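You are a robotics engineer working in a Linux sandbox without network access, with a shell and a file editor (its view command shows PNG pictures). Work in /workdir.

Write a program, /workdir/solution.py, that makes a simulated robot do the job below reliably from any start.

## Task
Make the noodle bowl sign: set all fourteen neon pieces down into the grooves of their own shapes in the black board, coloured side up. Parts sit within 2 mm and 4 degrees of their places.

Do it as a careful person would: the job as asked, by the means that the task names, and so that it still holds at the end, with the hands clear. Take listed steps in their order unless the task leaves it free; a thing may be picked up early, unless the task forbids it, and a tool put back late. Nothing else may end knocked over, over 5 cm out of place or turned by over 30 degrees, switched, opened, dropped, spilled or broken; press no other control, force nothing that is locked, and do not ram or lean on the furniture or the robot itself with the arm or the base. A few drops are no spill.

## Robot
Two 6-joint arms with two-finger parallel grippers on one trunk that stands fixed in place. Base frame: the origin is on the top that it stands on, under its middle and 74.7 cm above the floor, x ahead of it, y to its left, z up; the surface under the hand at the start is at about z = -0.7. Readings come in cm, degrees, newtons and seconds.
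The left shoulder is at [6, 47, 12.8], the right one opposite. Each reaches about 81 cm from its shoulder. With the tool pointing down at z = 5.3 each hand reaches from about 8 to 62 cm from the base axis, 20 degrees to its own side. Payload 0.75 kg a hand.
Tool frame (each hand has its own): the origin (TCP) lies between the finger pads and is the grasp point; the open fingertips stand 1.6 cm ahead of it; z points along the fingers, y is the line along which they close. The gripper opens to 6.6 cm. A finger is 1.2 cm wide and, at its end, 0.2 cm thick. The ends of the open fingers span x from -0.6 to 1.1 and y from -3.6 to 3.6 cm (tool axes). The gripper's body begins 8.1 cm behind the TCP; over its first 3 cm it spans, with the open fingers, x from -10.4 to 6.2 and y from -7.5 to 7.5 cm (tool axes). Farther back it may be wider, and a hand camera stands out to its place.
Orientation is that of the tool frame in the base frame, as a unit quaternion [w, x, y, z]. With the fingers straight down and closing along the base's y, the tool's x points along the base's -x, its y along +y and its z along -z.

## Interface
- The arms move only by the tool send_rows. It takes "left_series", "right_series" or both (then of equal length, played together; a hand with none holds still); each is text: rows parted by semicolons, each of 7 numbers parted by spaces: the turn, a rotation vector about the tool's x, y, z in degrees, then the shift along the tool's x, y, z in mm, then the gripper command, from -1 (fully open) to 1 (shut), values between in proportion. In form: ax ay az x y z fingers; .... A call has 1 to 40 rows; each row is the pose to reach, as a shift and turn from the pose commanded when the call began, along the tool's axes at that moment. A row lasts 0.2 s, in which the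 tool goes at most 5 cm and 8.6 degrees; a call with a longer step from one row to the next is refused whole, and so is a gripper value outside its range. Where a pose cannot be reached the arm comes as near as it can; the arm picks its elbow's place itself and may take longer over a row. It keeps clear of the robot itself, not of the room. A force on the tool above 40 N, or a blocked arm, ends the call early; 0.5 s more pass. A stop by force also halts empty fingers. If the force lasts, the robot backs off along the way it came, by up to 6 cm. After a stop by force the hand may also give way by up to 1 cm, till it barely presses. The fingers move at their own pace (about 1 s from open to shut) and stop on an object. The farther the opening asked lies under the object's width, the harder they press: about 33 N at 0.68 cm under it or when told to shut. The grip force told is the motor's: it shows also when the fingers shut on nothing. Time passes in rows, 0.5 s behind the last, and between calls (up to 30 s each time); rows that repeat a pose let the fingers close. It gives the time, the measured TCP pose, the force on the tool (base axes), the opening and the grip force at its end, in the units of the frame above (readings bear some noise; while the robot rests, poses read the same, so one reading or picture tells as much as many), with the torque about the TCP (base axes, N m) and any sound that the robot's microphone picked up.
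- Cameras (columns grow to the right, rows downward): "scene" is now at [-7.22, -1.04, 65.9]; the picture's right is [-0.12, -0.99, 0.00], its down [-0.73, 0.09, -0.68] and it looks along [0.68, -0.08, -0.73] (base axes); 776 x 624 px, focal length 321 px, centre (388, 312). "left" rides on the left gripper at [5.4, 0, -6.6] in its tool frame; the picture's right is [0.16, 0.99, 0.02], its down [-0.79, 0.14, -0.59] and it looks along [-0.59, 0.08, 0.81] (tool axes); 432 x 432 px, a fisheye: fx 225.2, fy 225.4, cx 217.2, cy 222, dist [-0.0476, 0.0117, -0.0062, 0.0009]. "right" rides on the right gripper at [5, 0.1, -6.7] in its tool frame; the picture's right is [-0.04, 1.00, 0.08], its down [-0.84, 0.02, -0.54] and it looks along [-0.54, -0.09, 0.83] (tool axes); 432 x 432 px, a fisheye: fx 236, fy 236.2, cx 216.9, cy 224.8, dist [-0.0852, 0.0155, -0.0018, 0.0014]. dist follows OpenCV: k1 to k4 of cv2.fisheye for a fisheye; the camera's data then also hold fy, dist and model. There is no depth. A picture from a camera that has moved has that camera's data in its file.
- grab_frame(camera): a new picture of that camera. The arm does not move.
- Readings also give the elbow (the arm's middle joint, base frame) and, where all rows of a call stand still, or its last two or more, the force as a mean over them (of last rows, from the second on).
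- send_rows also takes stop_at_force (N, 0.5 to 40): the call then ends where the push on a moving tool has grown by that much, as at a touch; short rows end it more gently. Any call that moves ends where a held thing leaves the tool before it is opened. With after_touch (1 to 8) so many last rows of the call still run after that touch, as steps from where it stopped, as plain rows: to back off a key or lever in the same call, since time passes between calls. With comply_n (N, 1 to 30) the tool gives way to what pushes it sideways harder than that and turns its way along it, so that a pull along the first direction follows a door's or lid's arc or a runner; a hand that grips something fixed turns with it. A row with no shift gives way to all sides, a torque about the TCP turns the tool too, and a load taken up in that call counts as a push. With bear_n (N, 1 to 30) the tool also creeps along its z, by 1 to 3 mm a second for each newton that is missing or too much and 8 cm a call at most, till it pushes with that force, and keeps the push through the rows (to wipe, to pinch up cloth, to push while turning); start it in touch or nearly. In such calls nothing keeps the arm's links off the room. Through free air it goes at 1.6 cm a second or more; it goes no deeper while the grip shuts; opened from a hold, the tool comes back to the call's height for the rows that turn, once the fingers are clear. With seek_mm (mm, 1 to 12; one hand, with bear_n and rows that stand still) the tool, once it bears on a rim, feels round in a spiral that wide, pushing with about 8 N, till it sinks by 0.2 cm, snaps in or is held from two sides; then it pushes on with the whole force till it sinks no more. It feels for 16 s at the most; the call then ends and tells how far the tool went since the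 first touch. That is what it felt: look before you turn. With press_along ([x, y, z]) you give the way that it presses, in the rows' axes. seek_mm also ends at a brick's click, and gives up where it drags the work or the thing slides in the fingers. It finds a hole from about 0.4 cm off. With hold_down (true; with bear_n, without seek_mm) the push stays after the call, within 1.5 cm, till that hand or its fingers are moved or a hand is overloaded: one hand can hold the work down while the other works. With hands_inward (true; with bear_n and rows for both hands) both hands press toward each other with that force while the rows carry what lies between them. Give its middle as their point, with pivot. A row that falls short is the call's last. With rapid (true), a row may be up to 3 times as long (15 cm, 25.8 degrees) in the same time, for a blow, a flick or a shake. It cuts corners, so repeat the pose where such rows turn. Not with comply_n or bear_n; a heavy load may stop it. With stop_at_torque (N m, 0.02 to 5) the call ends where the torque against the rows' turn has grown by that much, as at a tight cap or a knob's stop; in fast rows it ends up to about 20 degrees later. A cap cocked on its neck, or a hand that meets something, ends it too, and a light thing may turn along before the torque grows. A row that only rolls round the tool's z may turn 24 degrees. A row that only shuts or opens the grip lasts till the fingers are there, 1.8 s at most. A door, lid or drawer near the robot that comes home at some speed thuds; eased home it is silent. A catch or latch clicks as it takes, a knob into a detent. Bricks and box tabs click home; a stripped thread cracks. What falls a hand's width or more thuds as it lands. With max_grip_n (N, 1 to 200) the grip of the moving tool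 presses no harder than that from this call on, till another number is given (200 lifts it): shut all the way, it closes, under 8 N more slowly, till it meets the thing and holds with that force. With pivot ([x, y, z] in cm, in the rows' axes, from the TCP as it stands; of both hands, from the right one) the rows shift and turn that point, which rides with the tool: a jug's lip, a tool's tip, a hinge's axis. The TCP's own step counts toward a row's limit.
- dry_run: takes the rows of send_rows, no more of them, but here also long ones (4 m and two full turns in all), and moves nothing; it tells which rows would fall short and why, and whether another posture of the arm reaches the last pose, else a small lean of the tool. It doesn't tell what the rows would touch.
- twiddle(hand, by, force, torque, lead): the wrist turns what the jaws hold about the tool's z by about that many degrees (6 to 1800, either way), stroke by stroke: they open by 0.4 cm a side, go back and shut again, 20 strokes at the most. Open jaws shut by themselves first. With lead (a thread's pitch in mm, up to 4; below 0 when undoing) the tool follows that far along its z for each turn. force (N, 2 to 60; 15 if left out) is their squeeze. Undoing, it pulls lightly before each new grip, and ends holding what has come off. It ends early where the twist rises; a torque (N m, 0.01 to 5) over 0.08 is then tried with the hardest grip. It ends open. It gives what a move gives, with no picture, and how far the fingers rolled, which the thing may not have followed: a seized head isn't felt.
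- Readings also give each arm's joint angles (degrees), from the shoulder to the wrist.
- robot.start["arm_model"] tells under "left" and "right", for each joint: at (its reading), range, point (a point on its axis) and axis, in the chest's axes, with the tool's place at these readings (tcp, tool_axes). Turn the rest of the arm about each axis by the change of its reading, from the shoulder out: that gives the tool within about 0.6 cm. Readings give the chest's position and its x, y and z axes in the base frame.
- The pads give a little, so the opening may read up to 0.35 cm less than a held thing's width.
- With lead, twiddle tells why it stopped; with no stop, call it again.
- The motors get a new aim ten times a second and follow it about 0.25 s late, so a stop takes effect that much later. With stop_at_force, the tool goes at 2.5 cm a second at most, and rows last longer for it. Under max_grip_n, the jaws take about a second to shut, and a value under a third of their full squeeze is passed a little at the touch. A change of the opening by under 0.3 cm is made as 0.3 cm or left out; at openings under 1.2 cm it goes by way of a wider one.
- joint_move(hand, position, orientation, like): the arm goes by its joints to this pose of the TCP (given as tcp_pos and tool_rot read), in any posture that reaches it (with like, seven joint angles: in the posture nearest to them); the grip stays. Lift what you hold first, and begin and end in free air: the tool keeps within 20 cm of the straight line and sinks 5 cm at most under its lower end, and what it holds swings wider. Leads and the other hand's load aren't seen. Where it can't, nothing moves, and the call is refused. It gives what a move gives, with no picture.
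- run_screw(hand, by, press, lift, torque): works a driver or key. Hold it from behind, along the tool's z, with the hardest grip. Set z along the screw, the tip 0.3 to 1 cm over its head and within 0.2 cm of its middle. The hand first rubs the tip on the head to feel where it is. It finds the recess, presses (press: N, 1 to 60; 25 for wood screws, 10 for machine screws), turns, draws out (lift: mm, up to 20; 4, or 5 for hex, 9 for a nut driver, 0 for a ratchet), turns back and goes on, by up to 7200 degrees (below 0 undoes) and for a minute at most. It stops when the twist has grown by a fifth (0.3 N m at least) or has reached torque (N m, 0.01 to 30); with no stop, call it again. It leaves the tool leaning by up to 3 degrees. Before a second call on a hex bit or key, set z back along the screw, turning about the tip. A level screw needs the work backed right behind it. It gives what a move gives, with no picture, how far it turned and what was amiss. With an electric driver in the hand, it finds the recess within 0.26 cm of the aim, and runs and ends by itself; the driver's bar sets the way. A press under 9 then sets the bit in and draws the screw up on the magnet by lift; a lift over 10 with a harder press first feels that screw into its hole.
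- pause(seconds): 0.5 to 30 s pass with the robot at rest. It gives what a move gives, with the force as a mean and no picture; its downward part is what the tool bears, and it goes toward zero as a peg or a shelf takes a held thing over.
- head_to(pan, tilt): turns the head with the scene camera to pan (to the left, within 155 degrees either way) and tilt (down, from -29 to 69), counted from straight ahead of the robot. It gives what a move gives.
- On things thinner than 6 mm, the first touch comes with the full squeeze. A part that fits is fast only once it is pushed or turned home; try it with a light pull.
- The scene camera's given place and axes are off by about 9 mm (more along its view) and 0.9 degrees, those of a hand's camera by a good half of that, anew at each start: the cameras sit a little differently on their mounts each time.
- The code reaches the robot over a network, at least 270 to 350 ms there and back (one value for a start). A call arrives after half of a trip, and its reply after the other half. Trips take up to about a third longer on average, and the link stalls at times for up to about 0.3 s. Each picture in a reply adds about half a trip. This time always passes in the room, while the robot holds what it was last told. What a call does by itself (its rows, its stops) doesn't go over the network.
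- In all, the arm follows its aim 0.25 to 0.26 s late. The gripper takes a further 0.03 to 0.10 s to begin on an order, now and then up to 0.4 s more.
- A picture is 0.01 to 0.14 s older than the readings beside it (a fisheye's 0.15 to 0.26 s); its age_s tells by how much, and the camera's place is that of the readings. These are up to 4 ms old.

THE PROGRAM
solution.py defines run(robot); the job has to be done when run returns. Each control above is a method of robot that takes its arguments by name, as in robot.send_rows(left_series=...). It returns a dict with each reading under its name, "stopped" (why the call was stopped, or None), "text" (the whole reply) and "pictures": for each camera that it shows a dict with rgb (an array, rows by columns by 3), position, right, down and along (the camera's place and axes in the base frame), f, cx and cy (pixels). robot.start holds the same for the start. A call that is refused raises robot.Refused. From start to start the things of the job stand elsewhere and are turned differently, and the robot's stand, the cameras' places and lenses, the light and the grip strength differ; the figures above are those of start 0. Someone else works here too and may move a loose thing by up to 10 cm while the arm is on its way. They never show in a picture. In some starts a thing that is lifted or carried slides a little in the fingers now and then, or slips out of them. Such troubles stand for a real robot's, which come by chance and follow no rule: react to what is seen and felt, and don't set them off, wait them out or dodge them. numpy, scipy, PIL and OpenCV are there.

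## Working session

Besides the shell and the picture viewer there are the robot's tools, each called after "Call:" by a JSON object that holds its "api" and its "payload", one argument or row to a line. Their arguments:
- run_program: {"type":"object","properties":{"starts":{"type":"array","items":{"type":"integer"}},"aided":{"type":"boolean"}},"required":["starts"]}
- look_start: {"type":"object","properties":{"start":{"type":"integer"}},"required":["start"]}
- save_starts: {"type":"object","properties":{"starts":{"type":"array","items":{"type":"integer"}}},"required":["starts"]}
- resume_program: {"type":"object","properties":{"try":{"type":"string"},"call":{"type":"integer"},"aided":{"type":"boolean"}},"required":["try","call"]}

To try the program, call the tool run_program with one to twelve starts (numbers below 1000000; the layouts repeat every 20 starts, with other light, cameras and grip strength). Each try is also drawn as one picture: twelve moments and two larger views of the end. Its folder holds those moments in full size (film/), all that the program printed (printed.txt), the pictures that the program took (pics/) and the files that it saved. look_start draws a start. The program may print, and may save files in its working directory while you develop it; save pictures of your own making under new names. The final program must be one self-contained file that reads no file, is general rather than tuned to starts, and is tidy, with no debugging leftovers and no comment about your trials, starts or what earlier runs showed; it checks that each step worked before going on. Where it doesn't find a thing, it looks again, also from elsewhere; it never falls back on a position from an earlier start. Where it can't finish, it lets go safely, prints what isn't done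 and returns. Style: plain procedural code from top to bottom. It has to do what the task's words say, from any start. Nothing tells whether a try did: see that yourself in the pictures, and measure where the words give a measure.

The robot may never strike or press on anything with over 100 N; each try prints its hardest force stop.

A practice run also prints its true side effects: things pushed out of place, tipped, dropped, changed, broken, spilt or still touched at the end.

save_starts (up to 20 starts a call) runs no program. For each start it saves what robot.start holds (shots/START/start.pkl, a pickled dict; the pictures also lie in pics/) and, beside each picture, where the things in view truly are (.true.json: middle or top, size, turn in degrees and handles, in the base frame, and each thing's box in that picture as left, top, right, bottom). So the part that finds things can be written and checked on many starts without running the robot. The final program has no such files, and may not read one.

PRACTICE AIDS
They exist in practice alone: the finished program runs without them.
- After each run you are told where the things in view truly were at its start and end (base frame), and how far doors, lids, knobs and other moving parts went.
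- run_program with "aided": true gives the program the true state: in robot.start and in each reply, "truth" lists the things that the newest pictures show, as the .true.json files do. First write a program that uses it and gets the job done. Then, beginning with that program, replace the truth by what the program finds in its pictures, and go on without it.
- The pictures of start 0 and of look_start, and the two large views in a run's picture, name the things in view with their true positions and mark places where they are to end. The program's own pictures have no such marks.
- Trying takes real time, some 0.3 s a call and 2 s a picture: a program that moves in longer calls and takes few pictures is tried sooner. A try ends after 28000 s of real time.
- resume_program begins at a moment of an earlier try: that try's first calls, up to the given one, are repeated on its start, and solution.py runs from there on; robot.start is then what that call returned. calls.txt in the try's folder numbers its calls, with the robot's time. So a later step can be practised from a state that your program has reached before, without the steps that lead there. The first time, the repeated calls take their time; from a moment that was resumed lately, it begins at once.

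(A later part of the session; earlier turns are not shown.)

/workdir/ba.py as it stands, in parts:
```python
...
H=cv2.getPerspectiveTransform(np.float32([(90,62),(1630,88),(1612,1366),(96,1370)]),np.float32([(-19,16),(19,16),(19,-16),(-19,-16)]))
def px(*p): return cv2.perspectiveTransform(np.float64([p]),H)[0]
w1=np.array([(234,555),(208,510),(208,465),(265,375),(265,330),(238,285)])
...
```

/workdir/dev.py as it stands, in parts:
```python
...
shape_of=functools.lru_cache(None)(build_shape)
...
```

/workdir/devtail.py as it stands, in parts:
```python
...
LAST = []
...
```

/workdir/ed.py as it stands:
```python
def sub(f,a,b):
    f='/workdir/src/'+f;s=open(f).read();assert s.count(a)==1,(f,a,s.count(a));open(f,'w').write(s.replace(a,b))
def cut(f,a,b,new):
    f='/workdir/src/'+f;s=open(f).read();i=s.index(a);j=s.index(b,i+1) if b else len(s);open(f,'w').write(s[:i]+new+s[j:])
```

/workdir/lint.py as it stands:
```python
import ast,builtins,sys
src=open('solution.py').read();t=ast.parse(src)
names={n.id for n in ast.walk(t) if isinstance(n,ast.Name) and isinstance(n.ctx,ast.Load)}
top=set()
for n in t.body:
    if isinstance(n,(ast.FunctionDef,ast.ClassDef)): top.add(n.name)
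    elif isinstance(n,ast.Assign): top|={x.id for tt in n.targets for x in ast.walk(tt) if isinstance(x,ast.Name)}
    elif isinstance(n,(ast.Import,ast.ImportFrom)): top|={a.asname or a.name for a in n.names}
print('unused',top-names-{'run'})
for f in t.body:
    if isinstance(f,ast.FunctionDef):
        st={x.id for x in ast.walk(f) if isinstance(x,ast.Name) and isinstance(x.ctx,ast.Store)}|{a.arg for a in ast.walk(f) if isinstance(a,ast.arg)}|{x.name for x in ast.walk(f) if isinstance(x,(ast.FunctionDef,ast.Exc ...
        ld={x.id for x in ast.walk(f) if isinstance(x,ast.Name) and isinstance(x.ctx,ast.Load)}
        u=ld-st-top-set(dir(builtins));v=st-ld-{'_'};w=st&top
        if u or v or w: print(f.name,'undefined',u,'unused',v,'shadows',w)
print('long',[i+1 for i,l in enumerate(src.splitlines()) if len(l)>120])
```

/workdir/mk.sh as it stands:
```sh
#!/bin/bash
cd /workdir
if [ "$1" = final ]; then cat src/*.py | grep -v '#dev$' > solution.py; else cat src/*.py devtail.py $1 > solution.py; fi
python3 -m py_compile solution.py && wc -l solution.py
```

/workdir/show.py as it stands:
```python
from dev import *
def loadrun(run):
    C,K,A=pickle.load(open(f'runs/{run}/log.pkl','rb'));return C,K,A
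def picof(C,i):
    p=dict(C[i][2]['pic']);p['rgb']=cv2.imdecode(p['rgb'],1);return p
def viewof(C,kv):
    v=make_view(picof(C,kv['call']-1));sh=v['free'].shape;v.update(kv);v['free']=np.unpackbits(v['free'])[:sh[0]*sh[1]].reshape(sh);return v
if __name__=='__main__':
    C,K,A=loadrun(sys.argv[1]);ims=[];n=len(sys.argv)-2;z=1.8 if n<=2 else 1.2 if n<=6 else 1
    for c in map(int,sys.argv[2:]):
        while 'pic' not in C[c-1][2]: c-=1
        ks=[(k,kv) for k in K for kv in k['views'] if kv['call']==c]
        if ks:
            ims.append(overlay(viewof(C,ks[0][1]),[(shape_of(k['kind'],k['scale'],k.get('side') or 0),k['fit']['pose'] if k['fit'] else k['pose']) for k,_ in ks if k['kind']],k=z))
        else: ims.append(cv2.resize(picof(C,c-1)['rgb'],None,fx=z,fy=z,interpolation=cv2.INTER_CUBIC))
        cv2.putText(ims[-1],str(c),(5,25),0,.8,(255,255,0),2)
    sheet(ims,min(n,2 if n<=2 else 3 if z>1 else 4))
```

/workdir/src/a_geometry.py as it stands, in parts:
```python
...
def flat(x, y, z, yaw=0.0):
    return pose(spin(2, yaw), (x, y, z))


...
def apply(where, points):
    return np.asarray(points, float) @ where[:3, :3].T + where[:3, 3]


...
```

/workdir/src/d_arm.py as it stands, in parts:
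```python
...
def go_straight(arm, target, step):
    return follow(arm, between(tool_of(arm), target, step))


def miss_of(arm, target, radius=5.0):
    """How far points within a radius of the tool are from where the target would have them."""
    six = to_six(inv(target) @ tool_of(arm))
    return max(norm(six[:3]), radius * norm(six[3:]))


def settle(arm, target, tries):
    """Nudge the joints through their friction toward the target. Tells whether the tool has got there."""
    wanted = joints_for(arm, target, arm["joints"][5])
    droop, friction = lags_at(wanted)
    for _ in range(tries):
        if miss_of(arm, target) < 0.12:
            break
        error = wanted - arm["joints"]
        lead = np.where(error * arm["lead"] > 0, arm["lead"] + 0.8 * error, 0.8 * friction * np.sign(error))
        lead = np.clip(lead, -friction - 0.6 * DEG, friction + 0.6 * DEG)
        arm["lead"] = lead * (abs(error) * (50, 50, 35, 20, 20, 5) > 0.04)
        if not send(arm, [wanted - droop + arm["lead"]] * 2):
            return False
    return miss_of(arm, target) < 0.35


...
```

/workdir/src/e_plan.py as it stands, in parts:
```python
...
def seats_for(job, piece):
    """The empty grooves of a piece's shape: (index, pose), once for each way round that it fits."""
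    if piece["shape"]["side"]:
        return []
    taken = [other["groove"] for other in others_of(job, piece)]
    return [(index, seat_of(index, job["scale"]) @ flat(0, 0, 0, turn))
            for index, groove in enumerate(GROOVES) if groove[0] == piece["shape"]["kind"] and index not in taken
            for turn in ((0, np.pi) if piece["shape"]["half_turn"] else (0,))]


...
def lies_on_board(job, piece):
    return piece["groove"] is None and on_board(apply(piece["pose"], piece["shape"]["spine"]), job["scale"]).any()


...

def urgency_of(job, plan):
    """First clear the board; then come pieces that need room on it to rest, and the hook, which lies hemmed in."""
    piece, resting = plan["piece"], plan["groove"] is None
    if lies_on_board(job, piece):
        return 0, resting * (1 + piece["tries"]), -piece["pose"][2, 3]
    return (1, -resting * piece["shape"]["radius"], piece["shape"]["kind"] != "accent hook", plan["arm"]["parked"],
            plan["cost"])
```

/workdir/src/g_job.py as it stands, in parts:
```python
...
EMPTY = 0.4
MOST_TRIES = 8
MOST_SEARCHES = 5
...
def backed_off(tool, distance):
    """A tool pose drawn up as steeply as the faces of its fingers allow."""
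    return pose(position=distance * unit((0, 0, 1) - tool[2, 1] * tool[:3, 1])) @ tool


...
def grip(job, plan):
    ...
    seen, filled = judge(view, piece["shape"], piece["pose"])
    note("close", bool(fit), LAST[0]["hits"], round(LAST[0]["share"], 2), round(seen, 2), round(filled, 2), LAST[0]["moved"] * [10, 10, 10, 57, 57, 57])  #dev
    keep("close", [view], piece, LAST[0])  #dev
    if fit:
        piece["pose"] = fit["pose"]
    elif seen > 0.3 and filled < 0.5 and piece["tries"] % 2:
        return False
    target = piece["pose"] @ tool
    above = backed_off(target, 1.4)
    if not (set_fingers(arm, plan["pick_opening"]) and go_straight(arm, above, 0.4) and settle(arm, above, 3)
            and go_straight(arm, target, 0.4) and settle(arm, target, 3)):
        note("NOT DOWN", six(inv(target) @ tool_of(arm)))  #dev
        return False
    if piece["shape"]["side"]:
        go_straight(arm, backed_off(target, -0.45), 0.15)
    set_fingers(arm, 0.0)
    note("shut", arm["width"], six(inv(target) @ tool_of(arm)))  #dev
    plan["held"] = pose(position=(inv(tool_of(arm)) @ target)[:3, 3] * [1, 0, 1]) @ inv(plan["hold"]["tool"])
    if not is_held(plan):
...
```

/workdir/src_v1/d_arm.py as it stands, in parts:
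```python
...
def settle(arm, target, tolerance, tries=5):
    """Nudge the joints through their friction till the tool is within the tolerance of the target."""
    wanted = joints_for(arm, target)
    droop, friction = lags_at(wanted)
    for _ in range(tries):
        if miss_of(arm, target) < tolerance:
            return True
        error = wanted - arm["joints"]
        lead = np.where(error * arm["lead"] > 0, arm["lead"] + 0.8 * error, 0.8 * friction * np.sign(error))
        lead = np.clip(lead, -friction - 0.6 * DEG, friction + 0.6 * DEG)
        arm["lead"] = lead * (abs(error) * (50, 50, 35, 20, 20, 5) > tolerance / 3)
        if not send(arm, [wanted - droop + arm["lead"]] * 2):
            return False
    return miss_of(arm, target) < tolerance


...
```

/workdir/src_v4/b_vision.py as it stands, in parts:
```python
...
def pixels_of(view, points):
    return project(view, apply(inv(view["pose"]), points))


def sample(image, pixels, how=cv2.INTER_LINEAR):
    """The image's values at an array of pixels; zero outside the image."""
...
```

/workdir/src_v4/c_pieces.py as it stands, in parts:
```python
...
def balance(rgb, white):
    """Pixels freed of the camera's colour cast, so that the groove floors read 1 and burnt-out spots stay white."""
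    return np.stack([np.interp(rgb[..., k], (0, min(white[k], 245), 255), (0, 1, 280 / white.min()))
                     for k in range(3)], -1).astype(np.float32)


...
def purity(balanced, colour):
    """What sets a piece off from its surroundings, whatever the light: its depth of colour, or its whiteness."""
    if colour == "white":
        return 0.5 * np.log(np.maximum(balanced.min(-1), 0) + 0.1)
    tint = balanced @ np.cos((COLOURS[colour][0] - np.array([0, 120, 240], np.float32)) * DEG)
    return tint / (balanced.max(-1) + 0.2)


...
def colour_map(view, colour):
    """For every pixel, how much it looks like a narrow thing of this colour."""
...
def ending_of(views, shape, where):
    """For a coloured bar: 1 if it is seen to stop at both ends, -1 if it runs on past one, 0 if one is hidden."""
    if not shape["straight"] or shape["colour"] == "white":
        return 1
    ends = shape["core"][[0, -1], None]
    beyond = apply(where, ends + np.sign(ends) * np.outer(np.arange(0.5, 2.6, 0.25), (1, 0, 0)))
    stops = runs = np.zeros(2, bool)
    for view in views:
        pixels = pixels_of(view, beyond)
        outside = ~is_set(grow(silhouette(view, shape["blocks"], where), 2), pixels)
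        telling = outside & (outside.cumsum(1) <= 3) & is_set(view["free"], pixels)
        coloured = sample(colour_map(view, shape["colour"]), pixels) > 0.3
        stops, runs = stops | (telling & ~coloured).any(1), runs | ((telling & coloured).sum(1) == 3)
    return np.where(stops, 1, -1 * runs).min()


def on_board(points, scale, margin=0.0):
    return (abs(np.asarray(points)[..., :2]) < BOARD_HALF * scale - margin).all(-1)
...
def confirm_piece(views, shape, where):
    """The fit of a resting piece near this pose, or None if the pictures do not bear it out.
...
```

```bash
cd /workdir && python3 ev.py 021 | grep -v STOPPED | sed 's/np.float64//g' | cut -c1-200
```

```text
# 021_start20 moves 18 wiggles 17 unconf 8 checks 5 calls 571 n 14 xy 1.6 z 0.1..0.1 yaw 0.8 tilt 0 []
    long bar right  3 0.5 tilt 0 0 lean 0 :: 213 NOT SEATED
    chopstick right  4 0.6 tilt 0 0 lean 0 :: 246 GRIP FAILED
    steam wave left  8 0.6 tilt 0 0 lean 0 :: 397 FAIL FORCED DROP steam wave 17 25
    steam wave left  8 0.6 tilt 0 0 lean 0 :: 405 NOT SEATED
    steam wave left  8 0.6 tilt 0 0 lean 0 :: 416 FAIL FORCED DROP steam wave 19 23
    steam wave left  8 0.6 tilt 0 0 lean 0 :: 424 NOT SEATED
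    bowl arc left  0 2.0 tilt 0 0 lean 1 :: 543 NOT SEATED
# 021_start21 moves 18 wiggles 15 unconf 4 checks 6 calls 559 n 14 xy 1.6 z 0.1..0.1 yaw 0.0 tilt 0 []
    foot bar left  2 0.5 tilt 0 0 lean 0 :: 320 FAIL FORCED DROP foot bar 16 53
    foot bar left  2 0.5 tilt 0 0 lean 0 :: 328 NOT SEATED
    steam wave left  7 0.5 tilt 0 0 lean 0 :: 365 FAIL FORCED DROP steam wave 6 20
    steam wave left  7 0.5 tilt 0 0 lean 0 :: 373 NOT SEATED
    steam wave left  7 0.5 tilt 0 0 lean 0 :: 384 FAIL FORCED DROP steam wave 9 24
    steam wave left  7 0.5 tilt 0 0 lean 0 :: 392 NOT SEATED
# 021_start23 moves 20 wiggles 18 unconf 2 checks 4 calls 607 n 14 xy 1.3 z 0.4..0.4 yaw 0.5 tilt 0 []
    chopstick right  None 4.0 tilt 0 0 lean 0 :: 131 FAIL FORCED DROP chopstick 26 30
    steam wave left  8 1.5 tilt 12 0 lean 0 :: 295 FAIL FORCED DROP steam wave 50 72
    steam wave left  8 1.5 tilt 12 0 lean 0 :: 304 NOT SEATED
    steam wave left  9 1.6 tilt 24 0 lean 0 :: 347 FAIL FORCED DROP steam wave 6 39
    steam wave left  9 1.6 tilt 24 0 lean 0 :: 355 NOT SEATED
    steam wave left  9 2.0 tilt 24 0 lean 0 :: 415 NOT SEATED
    long bar right  3 0.5 tilt 0 0 lean 0 :: 475 GRIP FAILED
# 021_start26 moves 15 wiggles 15 unconf 2 checks 4 calls 474 n 14 xy 1.4 z -0.1..-0.1 yaw 0.9 tilt 0 []
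    chopstick right  5 0.5 tilt 0 0 lean 0 :: 305 FAIL FORCED DROP chopstick 23 24
    chopstick right  5 0.5 tilt 0 0 lean 0 :: 313 NOT SEATED
# 021_start27 moves 32 wiggles 18 unconf 7 checks 4 calls 842 n 14 xy 141.0 z 0.0..0.0 yaw 41.0 tilt 96 [((140.96207911894055), (0.009173245820295328), (41.0), 96, 'steam wave')]
    foot bar left  None 1.5 tilt 0 0 lean 0 :: 191 FAIL FORCED DROP foot bar 17 30
    foot bar left FALLEN None 0.5 tilt 0 -22 lean 0 :: 224 RIGHTED
    chopstick right  4 1.4 tilt -12 0 lean 0 :: 395 LOST chopstick
    chopstick right  4 1.4 tilt -12 0 lean 0 :: 395 NOT SEATED
    chopstick right  4 1.4 tilt -12 0 lean 0 :: 395 SEARCH 1
    steam wave left  7 0.4 tilt 0 0 lean 0 :: 423 FAIL FORCED DROP steam wave 13 26
    steam wave left  7 0.4 tilt 0 0 lean 0 :: 431 NOT SEATED
    steam wave left  7 0.4 tilt 0 0 lean 0 :: 444 FAIL FORCED DROP steam wave 16 25
    steam wave left  7 0.4 tilt 0 0 lean 0 :: 452 NOT SEATED
    steam wave left FALLEN None 3.2 tilt 0 -22 lean 6 :: 466 NOT DOWN [ 0.9  1.7 -3.5 -0.2 -0.2 -0.2]
    steam wave left FALLEN None 3.2 tilt 0 -22 lean 6 :: 466 GRIP FAILED
    steam wave left FALLEN None 3.0 tilt 0 -22 lean 6 :: 481 NOT DOWN [ 1.2  2.2 -4.5 -0.3 -0.3 -0.3]
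    steam wave left FALLEN None 3.0 tilt 0 -22 lean 6 :: 481 GRIP FAILED
    steam wave left FALLEN None 2.7 tilt 0 22 lean 7 :: 495 NOT DOWN [-1.5 -2.3 -4.3  0.1  0.3 -0.5]
    steam wave left FALLEN None 2.7 tilt 0 22 lean 7 :: 495 GRIP FAILED
    steam wave left FALLEN None 2.1 tilt 0 -22 lean 6 :: 509 NOT DOWN [ 1.3  2.0 -4.6 -0.1 -0.1 -0.2]
    steam wave left FALLEN None 2.1 tilt 0 -22 lean 6 :: 509 GRIP FAILED
    steam wave left FALLEN None 2.2 tilt 0 22 lean 7 :: 522 NOT DOWN [-0.6 -1.9 -4.3  0.4  0.5 -0.3]
    steam wave left FALLEN None 2.2 tilt 0 22 lean 7 :: 522 GRIP FAILED
    steam wave left FALLEN None 2.1 tilt 0 -22 lean 6 :: 536 NOT DOWN [ 2.2  1.6 -4.5 -0.1 -0.1 -0.3]
    steam wave left FALLEN None 2.1 tilt 0 -22 lean 6 :: 536 GRIP FAILED
    steam wave left FALLEN None 2.2 tilt 0 22 lean 7 :: 550 NOT DOWN [-1.7 -1.9 -4.3  0.0  0.1 -0.1]
    steam wave left FALLEN None 2.2 tilt 0 22 lean 7 :: 550 GRIP FAILED
    steam wave left  7 0.4 tilt 0 0 lean 0 :: 563 FAIL FORCED DROP steam wave 10 31
# 021_start29 moves 18 wiggles 17 unconf 2 checks 4 calls 557 n 14 xy 1.6 z -0.6..-0.6 yaw 1.0 tilt 0 []
    accent hook left  13 0.8 tilt 12 0 lean 0 :: 76 GRIP FAILED
    zigzag left  6 0.9 tilt 0 0 lean 0 :: 118 FAIL FORCED DROP zigzag 49 64
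    zigzag left  6 0.9 tilt 0 0 lean 0 :: 127 NOT SEATED
    zigzag left FALLEN None 0.7 tilt 0 -22 lean 0 :: 157 RIGHTED
    rim bar right  1 4.6 tilt 35 0 lean 0 :: 502 PUT FAILED, back
    rim bar right  1 4.6 tilt 35 0 lean 0 :: 512 NOT SEATED
```

```bash
cd /workdir && python3 show.py 021_start27 454 456 458 487 391 395; awk '$1>=370 && $1<=412' runs/021_start27/notes.txt | grep -v "  off [^c]\|aimed" | cut -c1-140; echo; awk '$1>=488 && $1<=513' runs/021_start29/notes.txt | grep -v "  off\|aimed" | cut -c1-170; echo;  awk '$1>=186 && $1<=214' runs/021_start20/notes.txt | grep -v "  off [^l]\|aimed" | cut -c1-140
```

```text
371 close True 148 1.0 1.0 1.0 [ 0.5 -0.1 -0.8  0.0  0.0  0.0]
376 shut 1.14 [ 0.1  0.2 -0.2 -0.0 -0.0  0.1]
378 held 92 1.0 [-0.4  0.1  1.0 -0.2  0.6 -0.1] [0.2 0.1 0.4 2.5 0.4 0.1]
378 track 338 0.99 [-0.2 -0.5  0.2 -0.0 -0.1  0.0]
380 held 89 0.97 [ 0.0  0.0  0.1  0.2 -0.2  0.0] [0.3 0.1 0.4 2.5 0.4 0.1]
380 track 244 0.99 [ 0.1  0.0  0.1 -0.0 -0.1  0.0]
383 WIGGLE [-0.0 -0.1 -5.2  0.0  0.1 -0.1]
384 press [ 0.5 -0.2 -5.5 -0.1  0.1 -0.2]
391 track 1119 1.0 [ 0.1 -0.1  0.4 -0.1 -0.0 -0.0]
391 UNCONFIRMED chopstick None True False [1.0 1.0 1.0] 0.95 -0.2
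395 track 1710 1.0 [-0.0  0.2  0.3 -0.2 -0.0 -0.0]
395 UNCONFIRMED chopstick None True False [ 1.0  1.0 -1.0] 0.95 -0.3
395 LOST chopstick
395 NOT SEATED
395 SEARCH 1
412 found chopstick 0 1.0 [-1.6  9.0 -0.3] 0
412   off chopstick 4 [1.6 2.9 3.3] 0

489 track 1039 0.99 [0.4 1.0 1.3 0.2 0.0 0.1]
493 ===== rim bar right  1 4.6 tilt 35 0 lean 0 [ 7.2 37.4 -0.4]
495 close True 201 1.0 1.0 1.0 [-0.4 -0.1 -1.4 -0.0 -0.0  0.0]
499 shut 1.1 [-0.3 -0.6  0.8  0.1  0.2  0.3]
502 held 131 0.94 [-0.4  0.2 -1.0 -0.0 -3.1 -0.2] [1.1 0.1 0.6 3.0 0.7 0.0]
502 track 276 0.96 [ 1.7 -0.2 -0.1  0.1 -0.1  0.3]
502 PUT FAILED, back
512 NOT SEATED

194 shut 1.19 [-0.7 -4.6 -1.7  0.4 -0.2  0.2]
196 held 104 0.65 [ 0.0  0.3 -0.1 -0.0 -0.3  0.4] [3.5 0.0 0.5 3.0 0.6 0.1]
196 track 246 0.97 [ 0.0 -0.1  1.1 -0.0 -0.0 -0.1]
198 held 106 0.66 [ 0.0  0.0 -0.1 -0.0  0.0 -0.1] [3.5 0.1 0.5 3.0 0.6 0.1]
198 track 114 0.95 [ 0.3  0.7  0.8 -0.0 -0.0 -0.1]
201 WIGGLE [-1.5  0.0 -2.1  0.1  0.2  0.1]
202 press [-1.6  0.8 -3.6  0.3 -0.3  0.1]
203 WIGGLE [-2.0  0.7 -3.6  0.1  0.0  0.2]
204 press [-1.9  1.0 -3.6  0.4 -0.2 -0.0]
205 WIGGLE [-1.2  0.6 -2.9 -0.1  0.1  0.1]
206 press [-1.0  0.9 -3.8  0.1 -0.2  0.0]
213 track 1780 1.0 [-0.1 -0.4 -0.1  0.0 -0.1  0.2]
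213   off long bar 3 [ 2.3 -0.0  8.3] 2
213   off letter H 11 [1.0 2.5 2.7] 0
213 NOT SEATED
```

View /workdir/v/m.png

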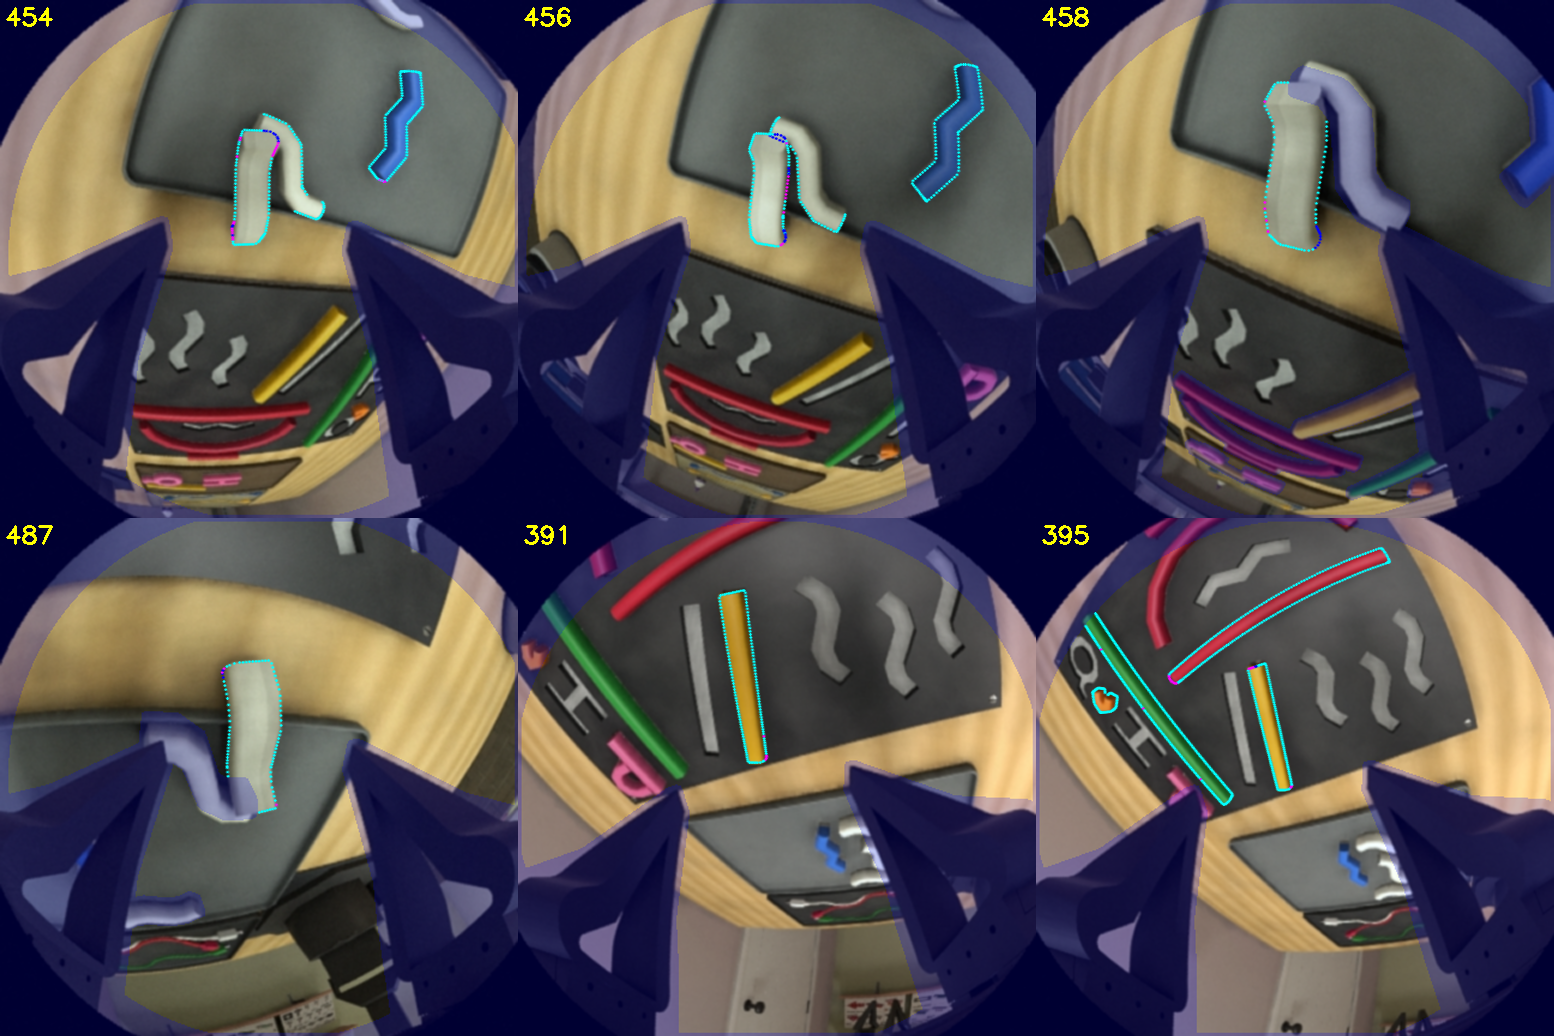

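```bash
cd /workdir && python3 - <<'E'
from ed import *
sub('c_pieces.py','''        coloured = sample(colour_map(view, shape["colour"]), pixels) > 0.3
        stops, runs = stops | (telling & ~coloured).any(1), runs | ((telling & coloured).sum(1) == 3)
''','''        coloured = sample(colour_map(view, shape["colour"]), pixels) > 0.3
        there, own = (purity(balance(sample(view["rgb"], spots), view["white"]), shape["colour"])
                      for spots in (pixels, pixels_of(view, apply(where, shape["core"]))))
        stops = stops | (telling & ~coloured).any(1)
        runs = runs | ((telling & coloured & (there > 0.8 * np.median(own))).sum(1) == 3)
''')
sub('d_arm.py','def settle(arm, target, tries):','def settle(arm, target, tries, tolerance=0.35):')
sub('d_arm.py','return miss_of(arm, target) < 0.35','return miss_of(arm, target) < tolerance')
sub('g_job.py','''    above = backed_off(target, 1.4)
''','''    above, fallen = backed_off(target, 1.4), piece["shape"]["side"] != 0
''')
sub('g_job.py','settle(arm, target, 3)):','settle(arm, target, 3, 0.6 if fallen else 0.35)):')
sub('g_job.py','''    if piece["shape"]["side"]:
        go_straight(arm, backed_off''','''    if fallen:
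        go_straight(arm, backed_off''')
cut('e_plan.py','def urgency_of',None,'''def urgency_of(job, plan):
    """First clear the board; then come pieces that need room on it to rest, and the hook, which lies hemmed in.
    A piece that keeps failing waits for the others."""
    piece, resting = plan["piece"], plan["groove"] is None
    if lies_on_board(job, piece):
        return piece["tries"] // 4, 0, resting * (1 + piece["tries"]), -piece["pose"][2, 3]
    return (piece["tries"] // 4, 1, -resting * piece["shape"]["radius"], piece["shape"]["kind"] != "accent hook",
            plan["arm"]["parked"], plan["cost"])
''')
sub('g_job.py','MOST_TRIES = 8','MOST_TRIES = 10')
E
cat t_end.py | head -30; cat > t_end2.py <<'E'
from show import *
import collections
R=collections.Counter()
for run in sys.argv[1:]:
    C,K,A=loadrun(run)
    for k in K:
        if k['tag']=='piece' and k['kind'] in('chopstick','rim bar','long bar','foot bar') and k['pose'] is not None:
            vs=[viewof(C,v) for v in k['views']];sh=shape_of(k['kind'],k['scale'],0)
            f=confirm_piece(vs,sh,k['pose']);L=LAST[0]
            if L['share']>.85 and L['filled']>.9:
                R[k['kind'],'true',int(L['ending'])]+=1
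                if L['ending']<0: print(run,k['call'],k['kind'])
                for s in (-2.5,2.5): R[k['kind'],'shift',int(ending_of(vs,sh,L['pose']@flat(s,0,0)))]+=1
for k in sorted(R): print(k,R[k])
E
python3 t_end2.py 021_start27 021_start20 021_start29 021_start23
```

```text
from t_lie import *
R=pickle.load(open('/tmp/L.pkl','rb'))
def best(r): 
    if r['tilt']<40: return r['res'][0]
    L=r['res'][1:];i=int(np.argmax([np.nan_to_num(l['strip']).mean()+l['share'] for l in L]));return L[i]
X=[r for r in R if best(r)['why'][2]<0];print(len(X));seen=set();ims=[]
for r in X:
    key=(r['run'],r['kind'],r['tilt']>40)
    if key in seen or len(ims)>=16: continue
    seen.add(key)
    e=[e for e in pickle.load(open(f"pairs/{r['run']}.pkl",'rb')) if e['call']==r['call']][0];b=best(r);sh=shape_of(r['kind'],e['scale'],int(r['tilt']>40))
    print(r['run'],r['call'],r['kind'],r['tilt'],round(b['share'],2))
    for kv in e['views']:
        v=pview(kv);im=overlay(v,[(sh,b['pose'])],k=2,reach=2)
        ends=sh["core"][[0, -1], None];px=pixels_of(v,apply(b['pose'], ends + np.sign(ends) * [(0.5, 0, 0), (0.8, 0, 0), (1.1, 0, 0)]));cm=sample(colour_map(v,sh['colour']),px)
        for p,m in zip(px.reshape(-1,2),cm.ravel()): cv2.circle(im,tuple((p*2).astype(int)),2,(255,255,255) if m>.3 else (0,0,0),-1)
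        c=np.clip(px[cm.sum(1).argmax(),0]*2,150,864-150).astype(int)
        ims.append(im[c[1]-150:c[1]+150,c[0]-150:c[0]+150])
sheet(ims,4)
('chopstick', 'shift', -1) 137
('chopstick', 'shift', 0) 13
('chopstick', 'true', 0) 16
('chopstick', 'true', 1) 59
('foot bar', 'shift', -1) 59
('foot bar', 'shift', 0) 1
('foot bar', 'true', 0) 2
('foot bar', 'true', 1) 28
('long bar', 'shift', -1) 37
('long bar', 'shift', 0) 9
('long bar', 'true', 0) 13
('long bar', 'true', 1) 10
('rim bar', 'shift', -1) 73
('rim bar', 'shift', 0) 9
('rim bar', 'true', 0) 16
('rim bar', 'true', 1) 25
```

```bash
cd /workdir && ls runs/021_start20 runs/021_start20/film | head -40; cat runs/021_start20/printed.txt; ./mk.sh final; python3 lint.py; grep -n "note(\|keep(\|LAST\|watch(\|#dev" solution.py
```

```text
runs/021_start20:
calls.txt
film
film.png
log.pkl
notes.txt
pics
printed.txt
solution.py

runs/021_start20/film:
00_0s.png
01_38s.png
02_81s.png
03_143s.png
04_208s.png
05_303s.png
06_418s.png
07_587s.png
08_770s.png
09_949s.png
10_1122s.png
11_1189s.png
The steam wave slipped out of the fingers.
The steam wave slipped out of the fingers.
All fourteen pieces are seated.
calls 571 real 1156
1605 solution.py
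unused set()
long []
```

```bash
cd /workdir && ./mk.sh
```

```text
1677 solution.py
```

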